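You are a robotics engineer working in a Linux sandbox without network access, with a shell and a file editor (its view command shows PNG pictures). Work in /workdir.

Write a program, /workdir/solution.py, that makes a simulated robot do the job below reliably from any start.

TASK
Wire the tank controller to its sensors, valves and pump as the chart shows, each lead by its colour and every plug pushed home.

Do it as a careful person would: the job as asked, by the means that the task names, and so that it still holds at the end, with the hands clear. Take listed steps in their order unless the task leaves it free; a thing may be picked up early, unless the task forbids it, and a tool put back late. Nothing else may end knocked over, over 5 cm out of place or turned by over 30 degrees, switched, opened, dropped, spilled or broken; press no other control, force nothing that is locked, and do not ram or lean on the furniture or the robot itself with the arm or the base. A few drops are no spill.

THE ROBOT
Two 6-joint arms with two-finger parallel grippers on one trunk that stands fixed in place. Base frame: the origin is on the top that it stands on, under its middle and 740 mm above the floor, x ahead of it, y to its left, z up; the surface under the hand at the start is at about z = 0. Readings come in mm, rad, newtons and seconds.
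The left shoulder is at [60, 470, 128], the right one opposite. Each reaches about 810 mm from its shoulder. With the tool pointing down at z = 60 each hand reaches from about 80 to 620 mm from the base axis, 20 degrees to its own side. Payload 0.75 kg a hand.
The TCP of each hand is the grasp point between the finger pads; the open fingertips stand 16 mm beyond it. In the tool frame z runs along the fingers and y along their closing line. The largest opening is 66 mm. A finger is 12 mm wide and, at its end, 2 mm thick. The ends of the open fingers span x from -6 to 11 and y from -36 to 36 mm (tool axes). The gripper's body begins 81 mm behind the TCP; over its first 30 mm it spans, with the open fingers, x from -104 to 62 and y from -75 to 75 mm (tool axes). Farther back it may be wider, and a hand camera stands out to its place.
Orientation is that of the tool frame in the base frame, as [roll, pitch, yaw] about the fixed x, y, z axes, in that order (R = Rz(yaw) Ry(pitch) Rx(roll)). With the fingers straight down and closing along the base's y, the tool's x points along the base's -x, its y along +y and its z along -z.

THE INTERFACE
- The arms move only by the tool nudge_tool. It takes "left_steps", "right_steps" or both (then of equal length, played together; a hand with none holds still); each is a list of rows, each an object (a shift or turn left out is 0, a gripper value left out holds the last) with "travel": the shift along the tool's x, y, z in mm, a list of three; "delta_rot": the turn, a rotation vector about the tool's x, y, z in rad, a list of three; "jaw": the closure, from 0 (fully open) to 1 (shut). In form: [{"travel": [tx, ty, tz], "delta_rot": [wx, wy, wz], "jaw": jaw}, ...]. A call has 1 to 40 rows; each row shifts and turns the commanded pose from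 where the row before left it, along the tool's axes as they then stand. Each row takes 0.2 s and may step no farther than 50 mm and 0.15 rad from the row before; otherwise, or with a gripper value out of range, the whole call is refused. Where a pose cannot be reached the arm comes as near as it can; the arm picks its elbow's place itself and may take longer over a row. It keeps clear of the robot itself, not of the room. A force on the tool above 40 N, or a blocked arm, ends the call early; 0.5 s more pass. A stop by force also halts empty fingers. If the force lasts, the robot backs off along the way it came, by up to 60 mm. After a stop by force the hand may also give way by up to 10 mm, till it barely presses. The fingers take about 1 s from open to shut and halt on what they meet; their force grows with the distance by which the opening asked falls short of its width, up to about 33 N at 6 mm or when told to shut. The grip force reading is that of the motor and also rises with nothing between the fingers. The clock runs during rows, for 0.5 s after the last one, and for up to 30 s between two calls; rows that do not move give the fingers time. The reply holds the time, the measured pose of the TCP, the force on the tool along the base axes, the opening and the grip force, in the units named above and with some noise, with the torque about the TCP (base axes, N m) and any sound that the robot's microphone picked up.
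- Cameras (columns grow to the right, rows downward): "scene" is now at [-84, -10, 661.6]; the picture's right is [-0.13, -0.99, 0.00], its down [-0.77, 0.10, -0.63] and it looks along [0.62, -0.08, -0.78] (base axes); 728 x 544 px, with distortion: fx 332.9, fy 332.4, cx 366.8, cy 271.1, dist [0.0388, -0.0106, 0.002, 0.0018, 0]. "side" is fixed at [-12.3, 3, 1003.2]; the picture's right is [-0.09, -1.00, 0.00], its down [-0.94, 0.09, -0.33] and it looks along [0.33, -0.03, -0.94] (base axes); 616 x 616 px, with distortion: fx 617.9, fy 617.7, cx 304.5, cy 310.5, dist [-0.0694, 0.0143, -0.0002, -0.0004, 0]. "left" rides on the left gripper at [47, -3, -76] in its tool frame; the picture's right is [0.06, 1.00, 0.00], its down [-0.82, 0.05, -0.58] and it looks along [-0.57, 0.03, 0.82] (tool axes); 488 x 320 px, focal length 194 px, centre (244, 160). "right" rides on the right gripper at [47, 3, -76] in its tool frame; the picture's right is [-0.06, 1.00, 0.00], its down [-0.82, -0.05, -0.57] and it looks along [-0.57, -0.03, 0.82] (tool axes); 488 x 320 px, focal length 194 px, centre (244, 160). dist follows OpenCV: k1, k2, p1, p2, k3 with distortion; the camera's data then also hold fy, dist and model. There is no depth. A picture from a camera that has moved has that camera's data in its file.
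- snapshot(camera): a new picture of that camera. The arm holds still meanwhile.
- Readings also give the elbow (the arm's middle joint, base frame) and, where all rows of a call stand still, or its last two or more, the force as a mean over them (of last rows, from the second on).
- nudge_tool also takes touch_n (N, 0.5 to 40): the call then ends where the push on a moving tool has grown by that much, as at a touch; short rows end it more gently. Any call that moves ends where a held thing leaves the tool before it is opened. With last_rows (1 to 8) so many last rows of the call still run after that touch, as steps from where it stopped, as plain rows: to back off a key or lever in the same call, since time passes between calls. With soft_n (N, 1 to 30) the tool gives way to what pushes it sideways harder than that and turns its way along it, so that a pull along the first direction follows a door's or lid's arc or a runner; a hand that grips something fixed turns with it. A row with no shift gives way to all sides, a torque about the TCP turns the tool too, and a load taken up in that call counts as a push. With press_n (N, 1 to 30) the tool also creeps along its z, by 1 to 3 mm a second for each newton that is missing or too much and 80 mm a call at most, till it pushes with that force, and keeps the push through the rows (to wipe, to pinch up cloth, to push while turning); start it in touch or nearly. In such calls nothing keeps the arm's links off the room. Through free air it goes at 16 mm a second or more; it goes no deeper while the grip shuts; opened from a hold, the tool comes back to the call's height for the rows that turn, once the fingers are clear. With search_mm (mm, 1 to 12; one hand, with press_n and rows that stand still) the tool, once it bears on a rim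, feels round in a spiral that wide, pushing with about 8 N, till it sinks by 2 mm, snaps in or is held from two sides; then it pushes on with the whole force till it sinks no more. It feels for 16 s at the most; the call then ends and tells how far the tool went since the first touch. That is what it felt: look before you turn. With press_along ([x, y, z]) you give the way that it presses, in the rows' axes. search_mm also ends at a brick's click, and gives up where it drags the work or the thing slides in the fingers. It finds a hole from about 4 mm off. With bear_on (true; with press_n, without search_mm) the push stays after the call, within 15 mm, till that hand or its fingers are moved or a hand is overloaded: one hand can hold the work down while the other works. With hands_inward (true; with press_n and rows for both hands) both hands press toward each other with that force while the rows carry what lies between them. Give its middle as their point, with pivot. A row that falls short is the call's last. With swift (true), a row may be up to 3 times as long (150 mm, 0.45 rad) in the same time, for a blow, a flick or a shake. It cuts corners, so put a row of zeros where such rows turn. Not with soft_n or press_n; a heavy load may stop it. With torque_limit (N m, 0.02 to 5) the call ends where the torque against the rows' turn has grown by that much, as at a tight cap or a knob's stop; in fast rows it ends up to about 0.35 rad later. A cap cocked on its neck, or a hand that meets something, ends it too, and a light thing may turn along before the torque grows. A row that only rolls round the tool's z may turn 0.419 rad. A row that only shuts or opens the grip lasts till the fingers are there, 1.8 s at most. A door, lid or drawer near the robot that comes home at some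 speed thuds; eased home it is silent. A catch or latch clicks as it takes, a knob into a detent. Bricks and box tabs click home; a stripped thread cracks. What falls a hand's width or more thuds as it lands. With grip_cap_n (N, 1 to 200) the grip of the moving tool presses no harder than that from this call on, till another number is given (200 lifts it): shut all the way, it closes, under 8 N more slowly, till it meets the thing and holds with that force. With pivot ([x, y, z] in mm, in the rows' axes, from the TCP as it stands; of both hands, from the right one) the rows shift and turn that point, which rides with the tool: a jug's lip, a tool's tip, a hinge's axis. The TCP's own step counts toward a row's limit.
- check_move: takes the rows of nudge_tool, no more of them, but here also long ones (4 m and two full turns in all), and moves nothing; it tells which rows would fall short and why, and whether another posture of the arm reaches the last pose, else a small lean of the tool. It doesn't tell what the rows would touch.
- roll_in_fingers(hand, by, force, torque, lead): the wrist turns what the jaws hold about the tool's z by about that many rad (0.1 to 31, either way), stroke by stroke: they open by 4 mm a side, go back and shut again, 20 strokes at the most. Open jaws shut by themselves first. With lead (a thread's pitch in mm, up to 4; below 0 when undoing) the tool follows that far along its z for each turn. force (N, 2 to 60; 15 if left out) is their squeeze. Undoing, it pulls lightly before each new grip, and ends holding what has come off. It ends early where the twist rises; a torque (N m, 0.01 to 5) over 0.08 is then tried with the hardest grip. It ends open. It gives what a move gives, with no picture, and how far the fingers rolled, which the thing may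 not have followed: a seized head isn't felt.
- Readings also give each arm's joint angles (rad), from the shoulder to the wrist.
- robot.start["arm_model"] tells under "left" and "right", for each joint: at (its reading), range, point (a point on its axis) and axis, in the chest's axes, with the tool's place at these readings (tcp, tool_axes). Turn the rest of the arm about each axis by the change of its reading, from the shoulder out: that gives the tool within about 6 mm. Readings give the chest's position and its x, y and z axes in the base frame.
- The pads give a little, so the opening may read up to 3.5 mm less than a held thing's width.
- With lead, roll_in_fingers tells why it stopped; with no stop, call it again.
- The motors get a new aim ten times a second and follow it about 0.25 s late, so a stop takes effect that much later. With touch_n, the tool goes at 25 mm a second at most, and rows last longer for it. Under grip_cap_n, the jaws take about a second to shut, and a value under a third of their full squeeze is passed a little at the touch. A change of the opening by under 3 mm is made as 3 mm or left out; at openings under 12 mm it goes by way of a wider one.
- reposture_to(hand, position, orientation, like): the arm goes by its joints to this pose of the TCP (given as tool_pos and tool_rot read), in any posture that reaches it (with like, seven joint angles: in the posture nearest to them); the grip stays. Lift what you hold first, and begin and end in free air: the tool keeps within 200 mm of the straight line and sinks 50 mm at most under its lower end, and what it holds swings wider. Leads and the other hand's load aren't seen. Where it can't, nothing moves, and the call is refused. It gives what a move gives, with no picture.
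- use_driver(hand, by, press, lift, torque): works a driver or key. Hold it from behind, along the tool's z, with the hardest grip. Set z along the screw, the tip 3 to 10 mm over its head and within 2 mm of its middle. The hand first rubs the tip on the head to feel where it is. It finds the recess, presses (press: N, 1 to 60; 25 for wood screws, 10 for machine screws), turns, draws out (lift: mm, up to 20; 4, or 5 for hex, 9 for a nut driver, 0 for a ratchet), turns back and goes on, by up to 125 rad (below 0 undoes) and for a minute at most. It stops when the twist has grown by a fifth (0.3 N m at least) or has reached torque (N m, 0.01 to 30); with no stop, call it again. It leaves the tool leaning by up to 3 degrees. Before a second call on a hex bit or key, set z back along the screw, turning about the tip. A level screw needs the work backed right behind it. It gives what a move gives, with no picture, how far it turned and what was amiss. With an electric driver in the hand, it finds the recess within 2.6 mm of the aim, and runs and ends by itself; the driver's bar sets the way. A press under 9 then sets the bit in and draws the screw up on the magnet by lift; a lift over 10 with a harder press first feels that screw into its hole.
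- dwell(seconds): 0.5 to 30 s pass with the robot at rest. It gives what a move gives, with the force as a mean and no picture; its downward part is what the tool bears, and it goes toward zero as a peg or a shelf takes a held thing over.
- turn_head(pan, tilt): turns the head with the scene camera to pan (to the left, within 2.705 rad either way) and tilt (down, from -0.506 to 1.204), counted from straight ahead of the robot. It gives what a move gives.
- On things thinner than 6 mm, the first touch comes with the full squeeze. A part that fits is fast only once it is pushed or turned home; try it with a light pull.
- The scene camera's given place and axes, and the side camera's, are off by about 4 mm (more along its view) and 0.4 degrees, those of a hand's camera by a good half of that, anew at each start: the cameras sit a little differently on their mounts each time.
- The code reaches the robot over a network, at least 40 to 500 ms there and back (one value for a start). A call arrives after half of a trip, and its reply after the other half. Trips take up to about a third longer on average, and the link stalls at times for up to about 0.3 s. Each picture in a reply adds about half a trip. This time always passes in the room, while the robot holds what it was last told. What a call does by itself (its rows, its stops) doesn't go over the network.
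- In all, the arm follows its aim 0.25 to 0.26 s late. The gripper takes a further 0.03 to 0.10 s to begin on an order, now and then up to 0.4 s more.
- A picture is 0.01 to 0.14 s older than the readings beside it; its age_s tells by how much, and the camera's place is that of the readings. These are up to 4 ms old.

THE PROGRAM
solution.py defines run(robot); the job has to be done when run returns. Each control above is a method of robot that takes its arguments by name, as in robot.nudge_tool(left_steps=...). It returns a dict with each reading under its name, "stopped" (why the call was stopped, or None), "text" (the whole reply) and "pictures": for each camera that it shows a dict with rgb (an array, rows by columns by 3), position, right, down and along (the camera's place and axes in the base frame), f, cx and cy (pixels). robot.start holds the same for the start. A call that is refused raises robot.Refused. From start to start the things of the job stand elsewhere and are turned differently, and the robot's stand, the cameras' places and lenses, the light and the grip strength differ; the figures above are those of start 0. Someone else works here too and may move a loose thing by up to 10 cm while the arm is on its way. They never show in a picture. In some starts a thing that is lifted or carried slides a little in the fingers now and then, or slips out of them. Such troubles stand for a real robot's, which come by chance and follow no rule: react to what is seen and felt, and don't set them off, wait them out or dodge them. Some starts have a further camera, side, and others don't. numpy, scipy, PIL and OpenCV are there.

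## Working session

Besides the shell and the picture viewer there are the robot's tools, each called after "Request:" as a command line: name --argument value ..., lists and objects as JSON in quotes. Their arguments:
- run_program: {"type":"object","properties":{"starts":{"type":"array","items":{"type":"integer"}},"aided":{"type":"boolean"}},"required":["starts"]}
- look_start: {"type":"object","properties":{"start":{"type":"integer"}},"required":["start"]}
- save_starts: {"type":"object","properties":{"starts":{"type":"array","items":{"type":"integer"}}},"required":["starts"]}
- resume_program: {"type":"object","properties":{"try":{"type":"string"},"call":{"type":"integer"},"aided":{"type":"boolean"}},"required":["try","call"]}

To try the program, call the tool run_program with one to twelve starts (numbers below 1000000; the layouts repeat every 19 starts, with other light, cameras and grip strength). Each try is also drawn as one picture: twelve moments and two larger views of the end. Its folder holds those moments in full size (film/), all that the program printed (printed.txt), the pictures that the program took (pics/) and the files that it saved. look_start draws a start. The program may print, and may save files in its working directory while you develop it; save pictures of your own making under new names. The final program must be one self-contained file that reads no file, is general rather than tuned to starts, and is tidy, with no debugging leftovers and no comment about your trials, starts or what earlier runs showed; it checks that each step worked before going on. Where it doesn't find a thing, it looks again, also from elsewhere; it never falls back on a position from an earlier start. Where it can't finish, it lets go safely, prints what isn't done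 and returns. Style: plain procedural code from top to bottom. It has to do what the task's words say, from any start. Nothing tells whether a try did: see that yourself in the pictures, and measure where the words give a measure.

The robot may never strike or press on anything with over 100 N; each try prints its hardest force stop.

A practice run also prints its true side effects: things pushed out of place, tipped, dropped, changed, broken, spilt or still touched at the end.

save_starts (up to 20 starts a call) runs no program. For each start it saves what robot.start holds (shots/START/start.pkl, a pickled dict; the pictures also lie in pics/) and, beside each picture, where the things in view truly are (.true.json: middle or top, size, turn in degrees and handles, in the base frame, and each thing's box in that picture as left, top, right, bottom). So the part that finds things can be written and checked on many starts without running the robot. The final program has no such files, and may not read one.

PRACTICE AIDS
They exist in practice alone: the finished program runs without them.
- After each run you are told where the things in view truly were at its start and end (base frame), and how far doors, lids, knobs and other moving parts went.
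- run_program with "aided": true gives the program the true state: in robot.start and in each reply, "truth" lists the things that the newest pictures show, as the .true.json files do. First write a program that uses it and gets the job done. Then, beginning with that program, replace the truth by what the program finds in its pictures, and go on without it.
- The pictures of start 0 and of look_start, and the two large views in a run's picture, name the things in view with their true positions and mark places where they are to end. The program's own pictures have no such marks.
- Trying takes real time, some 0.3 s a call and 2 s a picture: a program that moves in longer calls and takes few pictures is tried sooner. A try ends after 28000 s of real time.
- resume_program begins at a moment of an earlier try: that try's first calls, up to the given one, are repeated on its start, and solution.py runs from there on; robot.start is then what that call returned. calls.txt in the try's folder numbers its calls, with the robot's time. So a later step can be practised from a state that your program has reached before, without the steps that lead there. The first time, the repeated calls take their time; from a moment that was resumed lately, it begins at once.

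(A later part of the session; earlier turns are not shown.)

```bash
cd /workdir && cat src/h_job.py; cat build.py; cat t38.py; cat t37.py; cat lib.py
```

```text
# ---------------------------------------------------------------- the job

MAT_LOW, MAT_HIGH = np.array([-420, -720]), np.array([0, 720])
LEAD_REACH = 400.0


def look_over(job, view=HEAD_VIEWS[0]):
    """A picture of the head camera with a colour image for every lead."""
    camera = head_picture(job, *view)
    camera.images = colour_images(camera, np.ones(camera.rgb.shape[:2], np.float32), -150 * X, 250)
    record('scene', camera=placed(camera, camera.position, camera.axes), seated=dict(job.seated), bench=job.bench)  #DBG
    return camera


def seated_ends(job, colour):
    """Where the barrels of a lead's seated plugs are."""
    return [socket_place(job.arms[0], socket) - COLLAR_END * X for socket in job.seated if job.seated[socket] == colour]


def loose_plugs(job, scene, colour):
    """The plugs of a lead that lie on the mat."""
    seated = [project(scene, end) for end in seated_ends(job, colour)]
    plugs = [plug for plug in find_plugs(scene, scene.images[colour], MAT_LOW, MAT_HIGH, BARREL_RADIUS)
             if plug.score > 0.5 and all(np.linalg.norm(project(scene, plug.centre) - pixel) > 8 for pixel in seated)]
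    return plugs[:2 - len(seated)]


def free_room(job, scene, colour):
    """A function that gives for points on the mat the distance to the nearest lead of another colour.

    The mat close to the shoulders, where the hands work badly, counts as taken.
    """
    others = rectify(scene, other_leads(scene.images, colour), np.r_[MAT_LOW, CABLE_RADIUS], 2 * X, 2 * Y,
                     (MAT_HIGH - MAT_LOW) // 2)
    for arm in job.arms:
        shoulder = to_bench(job.bench, (arm.points[0], FINGERS_DOWN))[0]
        cv2.circle(others, ((shoulder[:2] - MAT_LOW) / 2).astype(int).tolist(), 85, 1, -1)
    room = 2 * distance_transform_edt(others < 0.35)
    return lambda points: nearest(room, (points[..., :2] - MAT_LOW) / 2)


def free_spots(job, scene, colour, plug, takers, limit=np.inf):
    """Spots and headings within limit of a plug to lay it down where one of these arms can take it, best first."""
    room, anchors = free_room(job, scene, colour), seated_ends(job, colour)
    spots = np.mgrid[-280:-69:10, -600:601:10].reshape(2, -1).T
    spots = spots[np.linalg.norm(spots - plug.centre[:2] - [min(limit / 3, 25), 0], axis=1) < limit]
    for anchor in anchors:
        spots = spots[np.linalg.norm(spots - anchor[:2], axis=1) < LEAD_REACH]
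    gaps = np.min([room(spots + along * plug.axis[:2]) for along in (-18, 0, 18)], 0)
    spots = spots[np.argsort(np.linalg.norm(spots - plug.centre[:2], axis=1) / 8 - np.minimum(gaps, 35))]
    for spot, heading in product(spots, heading_of(plug) + np.array([0, 0.6, -0.6, 1.2, -1.2])):
        pose = grasp_pose(Record(centre=np.r_[spot, BARREL_RADIUS], axis=turn(Z * heading) @ X), GRASPS[0])
        if any(all(posture(arm, backed_off(pose, distance), bend=0.9) is not None for distance in (0, 90))
               for arm in takers):
            yield spot, heading


def arms_for(job, socket):
    """The arms that can push a plug into a socket, the nearest first."""
    y = socket_place(job.arms[0], socket)[1] + job.bench[1]
    arms = [arm for arm in job.arms if plan_insertion(arm, USUAL_HOLD, socket) is not None]
    return sorted(arms, key=lambda arm: abs(y - arm.points[0, 1]))


def choose_arm(job, plug, socket):
    """The arm that takes the plug best, preferring one that also reaches the socket."""
    choices = []
    for arm in job.arms:
        grasp, roll = plan_grasp(arm, plug), plan_insertion(arm, USUAL_HOLD, socket)
        if grasp is not None:
            away = abs(socket_place(arm, socket)[1] + job.bench[1] - arm.points[0, 1])
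            choices.append((grasp.cost + (30 if roll is None else 10 * abs(roll)) + away / 100, arm))
    if not choices:
        raise HemmedIn("neither hand can get at the plug")
    return min(choices, key=lambda choice: choice[0])[1]


def put_away(job, spots_for=lambda arm: ()):
    """Lay down whatever a hand holds: on one of these spots, or else close to where it is."""
    for arm in job.arms:
        if arm.holding and arm.opening > 4:
            plug = held_plug(arm)
            nearby = [(np.array([min(plug.centre[0], -80) - back, plug.centre[1] + arm.side * aside]), heading_of(plug))
                      for aside in (0, 50, -50, 100) for back in (0, 40, 80)]
            for spots in (spots_for(arm), nearby):
                with suppress(Trouble):
                    if arm.holding:
                        lay_down(job, arm, spots)
        if arm.holding:
            log('  DROP', arm.opening)  #DBG
            with suppress(Trouble):
                let_go(job, arm)


def ways_to_free(job, scene, colour, plug, cover):
    """Ways to bring this plug, or else the lead's end that is out of sight, into the open.

    Either its own cable is pulled or the one that covers it. Each way is a colour, a cost, a stretch and a shift.
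    """
    anchors, cable = seated_ends(job, colour), find_stretches(scene, scene.images, colour, MAT_LOW, MAT_HIGH)[::3]
    if not cable:
        raise Trouble("the " + colour + " lead is not to be seen")
    end = plug or cable[lengths_along(cable, (anchors + [cable[0].centre])[0]).argmax()]
    ways = [(colour, *way) for way in pulls(cable, end.centre, free_room(job, scene, colour), anchors)]
    if cover:
        cable = find_stretches(scene, scene.images, cover, MAT_LOW, MAT_HIGH)[::3]
        ways += [(cover, *way) for way in shoves(cable, end, seated_ends(job, cover))]
    return ways


def free_plug(job, ways, taken):
    """Move a cable in the best of these ways that a hand can manage, if possible not again at a place already taken."""
    ways.sort(key=lambda way: way[1] + 25 * sum(np.linalg.norm(way[2].centre - place) < 35 for place in taken))
    takers = {}
    for colour, _, stretch, shift in ways[::2]:
        key = tuple(stretch.centre)
        if key not in takers:
            takers[key] = [arm for arm in job.arms if cable_pose(arm, stretch, 0 * shift) is not None]
        for arm in sorted(takers[key], key=lambda arm: -arm.side * (stretch.centre[1] + job.bench[1])):
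            if cable_pose(arm, stretch, shift) is not None:
                log('  FREE', colour, arm.name, stretch.centre, shift, round(_, 1))  #DBG
                taken.append(stretch.centre)
                pull_cable(job, arm, colour, stretch, shift)
                return
    raise Trouble("no hand can get at a cable")


def find_loose_plug(job, colour, side):
    """A picture of the bench, and the loose plug of this colour that lies farthest toward a side or None."""
    for view in HEAD_VIEWS:
        scene = look_over(job, view)
        plugs = loose_plugs(job, scene, colour)
        log('connect', colour, job.socket, [(plug.centre.round(), round(np.degrees(heading_of(plug))), round(plug.score, 2)) for plug in plugs])  #DBG
        if plugs:
            break
    return scene, max(plugs, key=lambda plug: side * plug.centre[1], default=None)


def connect(job, colour, socket):
    """Put a loose plug of this colour into the socket: the one toward it, unless that one cannot be freed."""
    job.socket = socket  #DBG
    history, hindrance, misses, freeings = Record(grasps=[], pulls=[], pitch=0.0), None, 0, 0
    for _ in range(18):
        scene, plug = find_loose_plug(job, colour, socket_place(job.arms[0], socket)[1] * (-1) ** (freeings // 2))
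        if plug is None or hindrance:
            with suppress(Trouble):
                free_plug(job, ways_to_free(job, scene, colour, plug, getattr(hindrance, "cover", None)), history.pulls)
            hindrance, misses, freeings = None, 0, freeings + 1
            continue
        try:
            arm = choose_arm(job, plug, socket)
            if pick_up(job, arm, colour, plug, history) and plan_insertion(arm, arm.holding, socket) is not None:
                insert(job, arm, colour, socket)
            else:
                lay_down(job, arm, free_spots(job, scene, colour, plug, arms_for(job, socket) or job.arms))
        except Trouble as trouble:
            log('TROUBLE', trouble)  #DBG
            misses += 1
            hindrance = trouble if isinstance(trouble, HemmedIn) or misses == 3 else None
            # Close to where the plug was taken, so that nothing that came along with it is tugged at.
            put_away(job, lambda arm: free_spots(job, scene, colour, arm.picked_at, [arm], 70))
        if socket in job.seated:
            return


def check_plug(job, arm, socket):
    """Look at a seated plug and push it again if it stands out; tells whether it is in order."""
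    for pushes_left in (2, 1, 0):
        log('connect', 'check', socket)  #DBG
        try:
            found = look_at_socket(job, arm, job.seated[socket], socket)
            if found is None:
                del job.seated[socket]
            elif found[1] < (0.75 if pushes_left == 2 else 1.2):
                return True
            elif pushes_left:
                push_again(job, arm, socket, *found)
        except Trouble:
            log('TROUBLE in check')  #DBG
            put_away(job)
            park(job, arm)
        if socket not in job.seated:
            break
    return False


def check_plugs(job):
    """The sockets whose plugs are in order."""
    good = set()
    for arm in job.arms:
        park(job, arm)
    for arm in job.arms:
        sockets = [socket for socket in job.seated if (arms_for(job, socket) + job.arms)[0] is arm]
        for socket in sorted(sockets, key=lambda socket: arm.side * socket_place(arm, socket)[1]):
            if check_plug(job, arm, socket):
                good.add(socket)
        park(job, arm)
    return good


def wire_up(job, wires):
    """Connect the leads, those nearest to the equipment first; gives the sockets that are in order."""
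    for _ in range(3):
        waiting = [wire for wire in wires if wire.device not in job.seated or wire.port not in job.seated]
        while waiting:
            scene = look_over(job)
            wire = max(waiting, key=lambda wire: max((plug.centre[0] for plug in loose_plugs(job, scene, wire.colour)),
                                                     default=0))
            waiting.remove(wire)
            for socket in (wire.device, wire.port):
                if socket not in job.seated:
                    connect(job, wire.colour, socket)
        good = check_plugs(job)
        if len(job.seated) == 2 * len(wires):
            break
    return good


def run(robot):
    seated = {}
    job = Record(robot=robot, arms=[make_arm(robot.start, name, seated) for name in ("left", "right")],
                 bench=np.zeros(3), head=None, names={}, seated=seated)
    try:
        find_bench(job)
        for arm in job.arms:
            survey(job, arm)
            park(job, arm)
        wires = read_chart(job)
        good = wire_up(job, wires)
        look_over(job)  #DBG
    except (Trouble, robot.Refused) as trouble:
        print("Not done: the wiring was broken off, as", trouble)
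        with suppress(Trouble, robot.Refused):
            put_away(job)
            for arm in job.arms:
                park(job, arm)
        return
    for wire in wires:
        for socket, name in ((wire.port, "port %d" % (wire.port + 1)), (wire.device, "its device")):
            if socket not in good:
                print("Not done: the", wire.colour, "lead is not home in", name)
    if len(good) == 2 * len(wires):
        print("All leads are wired and pushed home.")
import glob,sys
src=''.join(open(f).read() for f in sorted(glob.glob('/workdir/src/*.py')))
if len(sys.argv)>1 and sys.argv[1]=='final':
    src=''.join(l for l in src.splitlines(True) if not l.rstrip().endswith('#DBG'))
else:
    src+='''

import pickle,traceback,time
np.set_printoptions(precision=1,suppress=True,linewidth=200)
REC=[]; ST=dict(t=0,truth=None); OUT=open('log.txt','w')
def log(*a): print('%6.1f'%ST['t'],*a,file=OUT,flush=True)
def record(kind,**k):
    if 'camera' in k: k['camera']=Record(**{n:v for n,v in vars(k['camera']).items() if n!='images'}); k['truth']=ST['truth']
    REC.append(dict(kind=kind,t=ST['t'],**k))
class suppress:
    def __init__(s,*k): s.k=k
    def __enter__(s): pass
    def __exit__(s,t,v,b):
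        if t and issubclass(t,s.k): log('TROUBLE',v); return True
class Proxy:
    def __init__(s,r): s.r=r; s.start=r.start; s.Refused=r.Refused
    def __getattr__(s,n):
        def call(**k):
            r=getattr(s.r,n)(**k); ST['t']=r.get('time_s',ST['t'])
            if r.get('truth'): ST['truth']=r['truth']
            if ST['t']>CAP: raise TimeoutError('dev cap')
            x=[l for l in r.get('text','').split('\\n') if l and not l.startswith(('left_','right_','chest','head ','time','stop')) and 'joints allow' not in l]
            if x and n!='snapshot': log('   TEXT',x)
            return r
        return call
real_run=run
def run(robot):
    try: real_run(Proxy(robot))
    except Exception: log(traceback.format_exc()); print('EXCEPTION',traceback.format_exc()[-300:])
    finally: pickle.dump(dict(rec=REC,start={k:v for k,v in robot.start.items()}),open('rec.pkl','wb'))
'''
    src+='CAP=%s\n'%(sys.argv[1] if len(sys.argv)>1 else 700)
    if len(sys.argv)>2:
        import pickle,base64,zlib
        exec(open('/workdir/lib.py').read().replace('for f in','for f in'))
        D=pickle.load(open('/workdir/runs/%s/rec.pkl'%sys.argv[2],'rb')); T=float(sys.argv[3]); R=D['rec']
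        sc=[r for r in R if r['kind']=='scene' and r['t']<T+1][-1]
        st={k:v for k,v in D['start'].items() if k not in('truth','text')}
        st['pictures']={h:{**st['pictures'][h],'rgb':np.zeros((2,2,3))} for h in('left','right')}
        blob=dict(start=st,fits={r['arm']:r['fit'] for r in R if r['kind']=='fit'},seated=sc['seated'],bench=sc['bench'])
        src+='BLOB=%r\n'%base64.b64encode(pickle.dumps(blob,2))
        src+='''
def real_run(robot):
    import base64
    B=pickle.loads(base64.b64decode(BLOB)); seated=B['seated']
    job=Record(robot=robot,arms=[make_arm(B['start'],n,seated) for n in('left','right')],bench=B['bench'],head=None,names={},seated=seated)
    for a in job.arms: a.fit=B['fits'][a.name]; note_readings(a,robot.dwell(seconds=.5))
    wires=[Record(colour=c,port=p,device=d) for p,(c,d) in enumerate((('green',7),('blue',5),('red',8),('yellow',6),('white',9)))]
    %s
'''%(sys.argv[4] if len(sys.argv)>4 else 'print(wire_up(job,wires))')
open('/workdir/solution.py','w').write(src)
print(len(src.splitlines()),'lines')
exec(open('lib.py').read())
T=np.array([320,200,-200,-300,-400]); places=np.arange(-600.,601)
near=np.abs(places[:,None]-T).min(1); rows=[]
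for n,camera in pickle.load(open('heads.pkl','rb')):
    face=cv2.blur(rectify(camera,edge_image(camera),np.array([0,-600,SOCKET_HEIGHT-20]),Y,Z,(1201,41)),(7,5))
    around=np.min([np.roll(face,s,(0,1)) for s in ((0,15),(0,-15),(14,0),(14,14),(14,-14),(-20,0))],0)
    d=((around-face)/(around+.1))[17:24].max(0); ok=(np.abs(places)>150)&(np.abs(places)<560)
    w=cv2.blur(face,(51,1)); ratio=w[36:].max(0)/w[3]
    pk=[np.argmax(d*(np.abs(places-t)<9)) for t in T]; f=np.argmax(d*ok*(near>25))
    rows.append([ratio[pk].min(),ratio[f],places[f],(d*ok*(ratio>1.05))[near>25].max()])
rows=np.array(rows); print(rows.T)
exec(open('t36.py').read().split("if __name__")[0])
VERB[0]=False
S=[]
for f in sorted(glob.glob('runs/*/pics/005_scene.png')):
    try: c=pic(f)
    except Exception as e: continue
    S.append((f[5:16],c))
for f in sorted(glob.glob('runs/0[12]*/rec.pkl')):
    if any(f[5:16]==n for n,_ in S) or not os.path.exists(f): continue
    try: R=pickle.load(open(f,'rb'))['rec']; r=[r for r in R if r['kind']=='scene'][0]
    except Exception as e: continue
    if r['seated']: continue
    c=r['camera']; S.append((f[5:16],placed(c,*to_base(r['bench'],(c.position,c.axes)))))
out=[]
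for n,c in S:
    pl=find_controller(c)
    if pl is None: print(n,'none'); continue
    out.append((n,inb(pl,c)))
pickle.dump(out,open('heads.pkl','wb')); print(len(out))
import pickle,sys,glob,json,time,os
for f in sorted(glob.glob('/workdir/src/*.py')): exec(compile(open(f).read(),f,'exec'))
from dv import save,up,mont
np.set_printoptions(precision=2,suppress=True,linewidth=200)
VERB=[True]
def log(*a):
    if VERB[0]: print(*a)
def record(*a,**k): pass
def views(s):
    D=pickle.load(open(f'runs/011_start{s}/log.pkl','rb')); S=pickle.load(open(f'shots/{s}/start.pkl','rb'))
    A={h:make_arm(S,h,{}) for h in('left','right')}; V=[]
    for l in D['log']:
        if l['kind']=='snap':
            c=make_camera(l['pic']); c.tag=l['tag']; c.hand=l['cam']; c.truth=l['truth']
            if l['cam']!='scene':
                a=A[l['cam']]; note_readings(a,l['r']); ax=c.axes@a.mount[1].T
                c.joints=inverse(a,(c.position-ax@a.mount[0],ax),a.joints)[0]; c.opening=a.opening
            V.append(c)
    return A,V,D
def gam(im,g=.7): return (255*(np.clip(im,0,255)/255)**g).astype(np.uint8)[...,::-1].copy()
def inb(b,c): return placed(c,*to_bench(b,(c.position,c.axes)))
def load(run):
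    D=pickle.load(open(f'/workdir/runs/{run}/rec.pkl','rb')); A={h:make_arm(D['start'],h,{}) for h in('left','right')}
    return A,D['rec']
def crop(im,p,r=50,k=3):
    im=cv2.copyMakeBorder(im,r,r,r,r,cv2.BORDER_CONSTANT); x,y=np.round(p).astype(int); x=np.clip(x,0,im.shape[1]-2*r-1); y=np.clip(y,0,im.shape[0]-2*r-1)
    return up(im[y:y+2*r,x:x+2*r],k), (lambda q:((np.asarray(q)-[x-r,y-r]+.5)*k-.5))
def dots(im,P,col=(255,0,255)):
    for p in P: cv2.circle(im,tuple(np.round(p).astype(int)),1,col,-1)
def txt(im,t,y=12): cv2.putText(im,t,(2,y),0,.42,(0,255,255),1)
def topview(sc,y0=520,n=860,k=1.2,x0=60,m=300):
    top=gam(rectify(sc,sc.rgb,np.array([x0,y0,2.5]),-k*Y,-k*X,(n,m))); return top,(lambda p:np.array([(y0-p[1])/k,(x0-p[0])/k]))
def recs(run): return pickle.load(open(f'/workdir/runs/{run}/rec.pkl','rb'))['rec']
```

```bash
cd /workdir && cat src/c_leads.py src/d_motion.py
```

```text
# ---------------------------------------------------------------- seeing the leads
# A plug is the middle of its barrel and the direction of its pin; its parts are measured from there.

BARREL_END, BARREL_RADIUS = 9.35, 7.47
BOOT_END, BOOT_RADIUS = -17.8, 4.0
COLLAR_END, COLLAR_RADIUS = 18.5, 7.4
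PIN_END = 27.2
CABLE_RADIUS = 2.5

# Logarithm of red, green and blue against the mat, less its mean.
TINTS = {"red": [0.75, -0.38, -0.37], "green": [-0.25, 0.31, -0.06], "blue": [-0.44, -0.08, 0.52],
         "yellow": [0.56, 0.25, -0.81], "white": [0.08, -0.07, -0.01]}


def contrast(camera, mask, centre, size):
    """Logarithm of the picture over the colour of the mat around centre."""
    points = np.r_[min(centre[0], -size / 2), centre[1], 0] + size / 20 * np.mgrid[-20:21, -20:21, 0:1].reshape(3, -1).T
    pixels = project(camera, points[points[:, 0] < -10])
    seen = nearest(camera.rgb, pixels[sample(mask, pixels) > 0.99])
    mat = np.median(seen if len(seen) > 20 else camera.rgb[mask > 0], axis=0)
    return np.log((camera.rgb + 8.0) / (mat + 8.0)).astype(np.float32)


def likeness(contrast, colour):
    """From 0 to 1, how much each pixel looks like a lead of this colour."""
    tint, brightness = np.array(TINTS[colour], np.float32), contrast.mean(-1)
    hue = contrast - brightness[..., None]
    if colour == "white":
        pale = np.clip(2 - np.linalg.norm(hue - tint, axis=-1) / 0.08, 0, 1)
        return np.clip((brightness - 0.06) / 0.27, 0, 1) * pale
    along = hue @ tint / (tint @ tint)
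    aside = np.linalg.norm(hue - along[..., None] * tint, axis=-1) / np.linalg.norm(tint)
    return np.clip((along - 1.5 * aside) / 0.7, 0, 1)


def colour_images(camera, mask, centre, size):
    """For every lead's colour, how much each pixel looks like it."""
    shades = contrast(camera, mask, centre, size)
    return {colour: likeness(shades, colour) * mask for colour in TINTS}


def other_leads(images, colour):
    return np.max([image for name, image in images.items() if name != colour], 0)


def patch(along, across, weight):
    points = list(product(along, across))
    return [(u, v, weight / len(points)) for u, v in points]


# Where a plug shows its colour (weights above 0) and where it doesn't.
PLUG_PATTERN = np.array(patch((-8, -4, 0, 4, 9), (-5.5, 0, 5.5), 0.7) + patch((-13, -17), (-2, 2), 0.12)
                        + patch((-23, -27, -31, -35), (0,), 0.18) + patch((-7, 1, 9), (-12, 12), -0.35)
                        + patch((-16, -21, -26), (-7.5, 7.5), -0.35) + patch((15, 18), (-4, 0, 4), -0.12)
                        + patch((24, 30, 36), (-3, 0, 3), -0.25))
CABLE_PATTERN = np.array(patch((-12, -6, 0, 6, 12), (0,), 1.0) + patch((-8, 0, 8), (-8, 8), -1.0))
FINGER_PATTERN = np.array(patch(range(-10, 11, 5), range(-15, 16, 3), 1.0))


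def pattern_scores(camera, image, pattern, centres, headings):
    """How well a level pattern fits the image at each centre and heading."""
    turned = np.array([(pattern * [1, 1, 0]) @ turn(Z * heading).T for heading in headings])
    return sample(image, project(camera, centres[:, None, None] + turned)) @ pattern[:, 2]


def best_plug(camera, image, around, reach, step, headings):
    """The level plug near a point that fits the colour image best."""
    count = int(reach / step)
    centres = around + step * np.mgrid[-count:count + 1, -count:count + 1, 0:1].reshape(3, -1).T
    scores = pattern_scores(camera, image, PLUG_PATTERN, centres, headings)
    place, heading = np.unravel_index(scores.argmax(), scores.shape)
    return Record(centre=centres[place], axis=turn(Z * headings[heading]) @ X, score=scores.max())


def heading_of(plug):
    return np.arctan2(plug.axis[1], plug.axis[0])


def find_plugs(camera, image, low, high, height, count=4):
    """Plugs lying at this height between two corners, the clearest first."""
    size = ((np.array(high) - low) / 2).astype(int)
    origin = np.r_[low, height]
    top = rectify(camera, image, origin, 2 * X, 2 * Y, size)
    thick = cv2.GaussianBlur(top, (0, 0), 2.2) - 0.7 * cv2.GaussianBlur(top, (0, 0), 7)
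    plugs = []
    while len(plugs) < count and thick.max() > 0.22:
        row, column = np.unravel_index(thick.argmax(), thick.shape)
        cv2.circle(thick, (int(column), int(row)), 9, 0, -1)
        plug = best_plug(camera, image, origin + [2 * column, 2 * row, 0], 7.5, 2.5, np.radians(np.arange(0, 360, 12)))
        plugs.append(best_plug(camera, image, plug.centre, 2, 1, heading_of(plug) + np.radians(np.arange(-9, 10, 3))))
    plugs.sort(key=lambda plug: -plug.score)
    return [plug for k, plug in enumerate(plugs)
            if all(np.linalg.norm(plug.centre - other.centre) > 14 for other in plugs[:k])]


def find_stretches(camera, images, colour, low, high):
    """Places between two corners where a lead's cable lies; one that scores over 0.3 has room for the fingers."""
    centres = np.mgrid[low[0]:high[0]:2, low[1]:high[1]:2, CABLE_RADIUS:CABLE_RADIUS + 1].reshape(3, -1).T
    centres = centres[sample(images[colour], project(camera, centres)) > 0.3]
    headings = np.radians(np.arange(0, 180, 10))
    others = (other_leads(images, colour) > 0.35).astype(np.float32)
    cable = pattern_scores(camera, images[colour], CABLE_PATTERN, centres, headings)
    scores = cable - 9 * pattern_scores(camera, others, FINGER_PATTERN, centres, headings)
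    return [Record(centre=centre, axis=turn(Z * headings[score.argmax()]) @ X, score=score.max())
            for centre, score, clear in zip(centres, scores, cable) if clear.max() > 0.3]


def lengths_along(stretches, point):
    """How far it is along a cable from a point near it to each of its stretches."""
    places = np.array([point[:2]] + [stretch.centre[:2] for stretch in stretches])
    apart = np.linalg.norm(places[:, None] - places, axis=2) + 0.01
    links = np.maximum(apart * (apart < 16), minimum_spanning_tree(apart).toarray())
    return shortest_path(links, directed=False, indices=0)[1:]


def pin_end(plug):
    return plug.centre + PIN_END * plug.axis


def beside_plug(camera, plug):
    """1 where the picture shows anything but this plug."""
    ring = [unit(np.cross(plug.axis, Z)) * np.cos(a) + Z * np.sin(a) for a in np.arange(8) * np.pi / 4]
    body = np.array([plug.centre + along * plug.axis + radius * way for way in ring
                     for along, radius in ((BOOT_END - 4, 5), (-BARREL_END, 8.5), (COLLAR_END, 8.5), (PIN_END, 3))])
    mask = np.ones(camera.rgb.shape[:2], np.float32)
    return cv2.fillConvexPoly(mask, cv2.convexHull(project(camera, body).round().astype(np.int32)), 0)


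def changed(plug, change):
    return Record(centre=plug.centre + change[:3], axis=turn(change[3:]) @ plug.axis)


def outline_spots(camera, plug):
    """Spots on a plug's visible edges: place along it, radius, angle from the camera's side, and 1 for a rim."""
    spots = []
    for start, end, radius, count in ((BOOT_END, -BARREL_END - 3, BOOT_RADIUS, 3),
                                      (-BARREL_END, BARREL_END, BARREL_RADIUS, 7),
                                      (BARREL_END, COLLAR_END, COLLAR_RADIUS, 3)):
        spots += product(np.linspace(start + 1.5, end - 1.5, count), [radius], (-90, 90), [0])
    near, far = np.linspace(-60, 60, 9), (-135, -120, -105, 105, 120, 135)
    sight = unit(camera.position - plug.centre) @ plug.axis
    spots += product([BARREL_END], [BARREL_RADIUS], near, [1])
    spots += product([COLLAR_END], [COLLAR_RADIUS], near, [1])
    spots += product([-BARREL_END], [BARREL_RADIUS], near, [1])
    spots += product([BOOT_END], [BOOT_RADIUS], near[::2], [1])
    if sight < -0.35:
        spots += product([-BARREL_END], [BARREL_RADIUS], far, [1])
        spots += product([BOOT_END], [BOOT_RADIUS], (-130, -110, 110, 130), [1])
    return np.array(spots)


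def outline(camera, plug, spots):
    """Points of the edges in space, with the directions across and along them."""
    along, radius, angle, rim = spots.T[..., None]
    sight = camera.position - plug.centre
    sight -= (sight @ plug.axis) * plug.axis
    angle = np.where(rim, np.radians(angle), np.sign(angle) * np.arccos(radius / np.linalg.norm(sight)))
    outward = np.cos(angle) * unit(sight) + np.sin(angle) * np.cross(plug.axis, unit(sight))
    return (plug.centre + along * plug.axis + radius * outward, np.where(rim, plug.axis, outward),
            np.where(rim, np.cross(plug.axis, outward), plug.axis))


def tones(camera):
    return cv2.GaussianBlur(np.sqrt(camera.rgb / np.float32(np.percentile(camera.rgb, 95))), (0, 0), 0.6)


def search_plug(camera, plug, shifts, turns):
    """Of all these shifts and turns of a plug, the one whose edges fit the picture best, and how well."""
    image = cv2.GaussianBlur(tones(camera), (0, 0), 0.6)
    slope = np.stack([cv2.Sobel(image, -1, 1, 0), cv2.Sobel(image, -1, 0, 1)], -1)
    products = np.stack([(slope[..., i] * slope[..., j]).sum(2) for i, j in ((0, 0), (0, 1), (1, 1))], -1)
    total = products[..., :1] + products[..., 2:]
    grain = np.dstack([products[..., 0] - products[..., 2], 2 * products[..., 1]]) / (total + 0.04)
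    spots = outline_spots(camera, plug)
    best = Record(score=-np.inf)
    for spin in turns:
        points, across, along = outline(camera, changed(plug, np.r_[0, 0, 0, spin]), spots)
        x, y = picture_normals(camera, points, across, along)[1].T
        pixels = project(camera, points + shifts[:, None])
        scores = agreement(grain, pixels, np.c_[x * x - y * y, 2 * x * y]) / len(spots)
        if scores.max() > best.score:
            best = Record(**vars(changed(plug, np.r_[shifts[scores.argmax()], spin])), score=scores.max())
    return best


def fit_plug(camera, plug, spread):
    """The plug moved onto its edges in the picture by about spread at most; scored by the share of them found."""
    spots, image, change = outline_spots(camera, plug), tones(camera), np.zeros(6)
    for reach in (2, 1.5, 1.25):
        pixels, normals = picture_normals(camera, *outline(camera, changed(plug, change), spots))
        found, steepness = find_steps(image, pixels, normals, reach)
        weights = np.clip(steepness / 0.04 - 0.25, 0, 1) / 0.35

        def misfit(change):
            apart = project(camera, outline(camera, changed(plug, change), spots)[0]) - found
            return np.r_[(apart * normals).sum(1) * weights, change / spread]

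        result = least_squares(misfit, change, loss="soft_l1", x_scale=spread, ftol=1e-4)
        change = result.x
    fitted = changed(plug, change)
    fitted.score = np.mean((weights > 0.5) & (np.abs(result.fun[:-6]) < 0.7 * weights))
    fitted.dbg = spots, found, normals, weights  #DBG
    return fitted


def colour_shares(camera, images, plug, start=BOOT_END + 2, end=COLLAR_END):
    """The share of a plug's near side, between two places along it, that shows each colour."""
    places = np.arange(max(start, BOOT_END), min(end, COLLAR_END), 1.0)
    along, across = np.array(list(product(places, (-0.5, 0, 0.5)))).T
    side = unit(np.cross(plug.axis, camera.position - plug.centre))
    outward = across[:, None] * side + 0.85 * np.cross(side, plug.axis)
    radius = np.where(along < -BARREL_END, BOOT_RADIUS, BARREL_RADIUS)
    pixels = project(camera, plug.centre + along[:, None] * plug.axis + radius[:, None] * outward)
    off_bright_collar = along < BARREL_END - 2
    return {colour: np.mean((nearest(image, pixels) > 0.5) & (off_bright_collar | (colour != "white")))
            for colour, image in images.items()}


def cover_of(camera, images, plug, colour, along):
    """The colour of another lead that lies across a plug where the fingers take it, or None."""
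    shares = {**colour_shares(camera, images, plug, along - 9, along + 9), colour: 0}
    return max(shares, key=shares.get) if max(shares.values()) > 0.09 else None


def cables_beside(arm, picture):
    """For each side of the held plug, whether the picture shows a cable right behind the fingertips."""
    camera, hold = in_tool(arm, picture), arm.holding
    free = cv2.erode(free_of_fingers(arm, picture, 1) * beside_plug(camera, hold), np.ones((5, 5)))
    cv2.line(free, *(project(camera, hold.centre - back * hold.axis).astype(int).tolist() for back in (10, 45)), 0, 22)
    image = cv2.GaussianBlur(np.log(picture.rgb + np.float32(8)), (0, 0), 1.4)
    steepness = (np.dstack([cv2.Sobel(image, -1, 1, 0), cv2.Sobel(image, -1, 0, 1)]) ** 2).sum(2)
    edges = free * steepness / (steepness + 0.25)
    zones = [cv2.convexHull(project(camera, grid((4, 28), side, (12, 20))).astype(np.int32))
             for side in ((-12, 0), (0, 12))]
    return np.array([(cv2.fillConvexPoly(np.zeros_like(edges), zone, 1) * edges).sum() > 125 for zone in zones])


# ---------------------------------------------------------------- keeping clear of the equipment

def hand_points(opening):
    """Points on the hand in the tool frame."""
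    parts = [HAND_BODY]
    for side in (1, -1):
        tip, middle, root = finger_corners(opening, side).reshape(3, 4, 3)
        parts += [tip + share * (middle - tip) for share in np.linspace(0, 1, 7)] + [root]
    return np.concatenate(parts)


def equipment_boxes(arm):
    """Two corners each of the controller, the chart, the devices, their tall parts and the places of seated plugs."""
    boxes = [[(0, -125, 0), (90, 125, CONTROLLER_HEIGHT)], [(150, -300, 0), (320, 300, 400)]]
    for y in arm.fit[DEVICES]:
        boxes += [[(0, y - 33, 0), (44, y + 33, DEVICE_HEIGHT)], [(40, y - 30, 0), (115, y + 30, 135)]]
    for y in socket_places(arm.fit)[sorted(arm.seated)]:
        boxes += [[(-42, y - 8, SOCKET_HEIGHT - 8), (0, y + 8, SOCKET_HEIGHT + 8)]]
    return np.array(boxes)


def clearance(arm, poses, points):
    """For each pose, the least distance of these points of the tool frame from the equipment."""
    boxes = equipment_boxes(arm)
    gaps = []
    for position, axes in poses:
        places = (position + points @ axes.T)[:, None]
        gaps.append(np.linalg.norm(places - np.clip(places, boxes[:, 0], boxes[:, 1]), axis=2).min())
    return np.array(gaps)


# ---------------------------------------------------------------- moving the arms
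# A joint rests short of its command by its sag and its friction; commands are set ahead by as much.

FRICTION, FRICTION_PER_SAG = 2.6e-3, 0.56
SAG_PER_MM = np.array([0, 4.0, 2.9, 14, 7, 0]) * 1e-5
STIFFNESS = np.array([75, 250, 250, 70, 135, 9]) * 1e3
WIDEST = 66.0


def sag_of(arm, joints):
    _, axes, jacobian = forward(arm, joints)
    return SAG_PER_MM * (jacobian[2] + np.cross(jacobian[3:].T, -150 * axes[:, 2])[:, 2])


def lead_of(arm, joints, way):
    """How far the command must be ahead of joints that last moved this way."""
    sag = sag_of(arm, joints)
    return sag + way * (FRICTION + FRICTION_PER_SAG * np.abs(sag)) + np.where(way > 0, *arm.drag)


def send(job, arm, commands, opening=None, rest=0):
    """Command a series of joint angles, and listen for a plug's snap."""
    rows = []
    for joints in commands:
        (start, axes), goal = arm.command, forward(arm, joints)[:2]
        spin = turn_vector(axes.T @ goal[1])
        count = int(max(np.linalg.norm(goal[0] - start) / 49, np.linalg.norm(spin) / 0.148)) + 1
        for _ in range(count):
            rows.append({"travel": (axes.T @ (goal[0] - start) / count).tolist(), "delta_rot": (spin / count).tolist()})
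            axes = axes @ turn(spin / count)
        arm.command = goal
    rows = (rows or [{}]) + [{}] * rest
    if opening is not None:
        rows[0] = {**rows[0], "jaw": 1 - opening / WIDEST}
    arm.parked = False
    for first in range(0, len(rows), 40):
        reply = job.robot.nudge_tool(**{arm.name + "_steps": rows[first:first + 40]})
        note_readings(arm, reply)
        arm.snapped |= any(line.startswith("heard") and "snap" in line for line in reply["text"].splitlines())
        arm.stopped = reply["stopped"] or "out of reach" in reply["text"]
        if arm.stopped:
            log('STOPPED', arm.stopped)  #DBG
            arm.command = forward(arm, arm.joints + sag_of(arm, arm.joints))[:2]
            break


def follow(job, arm, path, opening=None, rest=0, free=True):
    """Move the joints along a path; in free air, learn from where they come to rest."""
    commands, last, moved = [], arm.joints, np.zeros(6, bool)
    for joints in path:
        moving = np.abs(joints - last) > 8e-4
        arm.way = np.where(moving, np.sign(joints - last), arm.way)
        last, moved = np.where(moving, joints, last), moved | moving
        commands.append(joints + lead_of(arm, joints, arm.way))
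    before = arm.joints  #DBG
    send(job, arm, commands, opening, rest)
    record('move', arm=arm.name, before=before, path=path, commands=commands, way=arm.way, drag=arm.drag.copy(), joints=arm.joints, free=free, rest=rest)  #DBG
    if free and arm.stopped:
        raise Trouble("the " + arm.name + " arm met something")
    if free:
        arm.drag += 0.5 * np.clip(path[-1] - arm.joints, -0.004, 0.004) * moved * np.array([arm.way > 0, arm.way < 0])
        arm.drag = np.clip(arm.drag, -0.015, 0.015)


def unwound(arm, pose):
    """Heading, lean and roll of a pose, with the heading within half a turn of the arm's bearing."""
    angles = tool_angles(pose[1])
    around = bearing(arm, to_base(arm.fit[BENCH], pose)) - arm.fit[BENCH][2]
    return np.r_[around + wrap(angles[0] - around), angles[1:]]


def line(arm, start, goal, step=28.0):
    """Poses from start to goal, easing off at both ends."""
    first, last = unwound(arm, start), unwound(arm, goal)
    count = int(max(np.linalg.norm(goal[0] - start[0]) / step, np.abs(last - first).max() / 0.1) + 1.5)
    shares = (1 - np.cos(np.pi * np.arange(1, count + 1) / count)) / 2
    return [(start[0] + share * (goal[0] - start[0]), tool_axes(*(first + share * (last - first)))) for share in shares]


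def route(arm, stops, step=28.0):
    """Poses on straight lines from the tool's pose through these stops."""
    return [pose for start, goal in zip([true_pose(arm)] + stops, stops) for pose in line(arm, start, goal, step)]


def trace(arm, poses):
    """The joint path through these poses, or None."""
    path = [arm.joints]
    for pose in poses:
        path.append(posture(arm, pose, path[-1], bend=0.2, tilt=0.05, gap=-4))
        if path[-1] is None or np.abs(path[-1] - path[-2]).max() > 0.6:
            return None
    return path[1:]


def move(job, arm, goal, step=28.0, **how):
    """Go straight to a pose."""
    path = trace(arm, route(arm, [goal], step))
    if path is None:
        raise Trouble("the " + arm.name + " arm cannot get there")
    follow(job, arm, path, **how)


def raised(pose, height):
    return shifted(pose, Z * max(height - pose[0][2], 0))


def travel(job, arm, goal, opening=None, height=95.0, rest=0):
    """Go to a pose over the leads and clear of the equipment."""
    start = true_pose(arm)
    points = hand_points(max(arm.opening, opening or 0))
    if arm.holding:
        points = np.r_[points, [pin_end(arm.holding)]]
    needed = min(14, clearance(arm, [start, goal], points).min() - 1)
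    for extra, back in ((0, 0), (0, 50), (40, 0), (40, 50), (90, 0), (90, 90)):
        ends = [raised(pose, height + extra) for pose in (start, goal)]
        away = [shifted(pose, -X * np.clip(pose[0][0] + 50 + back, 0, back)) for pose in ends]
        stops = [start]
        for stop in (ends[0], away[0], away[1], ends[1], goal):
            if np.linalg.norm(stop[0] - stops[-1][0]) > 3 or stop is goal:
                stops.append(stop)
        poses = route(arm, stops[1:])
        path = trace(arm, poses) if clearance(arm, poses, points).min() >= needed else None
        if path is not None:
            follow(job, arm, path, opening, rest)
            return
    raise Trouble("the " + arm.name + " arm finds no clear way")


def settle(job, arm, goal, point, tolerance):
    """Correct the tool until a point of its frame is within tolerance (along x, y, z) of where goal has it."""
    for attempt in range(6):
        position, axes = true_pose(arm)
        error = position + axes @ point - goal[0] - goal[1] @ point
        log('  settle', error.round(1))  #DBG
        if attempt > 1 and np.linalg.norm(error) > 7:
            raise Trouble("something holds the " + arm.name + " hand back")
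        if np.linalg.norm(error / tolerance) < 1 + 0.15 * attempt:
            break
        move(job, arm, goal)


def park(job, arm):
    """Take the arm out of the head camera's view; the last step also makes its commanded pose known exactly."""
    if arm.parked:
        return
    home = (arm.points[0] * [1, 1, 0] + [200, 0, 280], FINGERS_DOWN)
    for _ in range(0 if arm.command is None else 3):
        try:
            travel(job, arm, to_bench(arm.fit[BENCH], shifted(home, -15 * Z)), WIDEST, height=130)
            break
        except Trouble:
            log('PARK TROUBLE')  #DBG
            step = [np.clip(-110 - true_pose(arm)[0][0], -20, 20), 0.05 * (home[0] - arm.read[0])[1], 40]
            send(job, arm, [inverse(arm, shifted(arm.read, step), arm.joints)[0]])
    note_readings(arm, job.robot.reposture_to(hand=arm.name, position=home[0].tolist(), orientation=[np.pi, 0, np.pi]))
    arm.command, arm.parked = home, True
    arm.drag = np.clip(arm.drag, -0.004, 0.004)


def hand_picture(job, arm):
    camera = make_camera(job.robot.snapshot(camera=arm.name)["pictures"][arm.name])
    axes = camera.axes @ arm.mount[1].T
    camera.joints = inverse(arm, (camera.position - axes @ arm.mount[0], axes), arm.joints)[0]
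    camera.opening = arm.opening
    return camera


def look_down(job, arm, centre):
    """A picture of the hand camera at its true place, and its colour images judged by the mat around centre."""
    picture = hand_picture(job, arm)
    camera = on_hand(arm, picture)
    return camera, colour_images(camera, free_of_fingers(arm, picture, 1), centre, 70)


def head_picture(job, pan=0.0, tilt=0.95):
    """A picture of the whole bench, with both arms out of the way."""
    for arm in job.arms:
        park(job, arm)
    if job.head != (pan, tilt):
        job.robot.turn_head(pan=pan, tilt=tilt)
        job.head = (pan, tilt)
    camera = make_camera(job.robot.snapshot(camera="scene")["pictures"]["scene"])
    return placed(camera, *to_bench(job.bench, (camera.position, camera.axes)))
```

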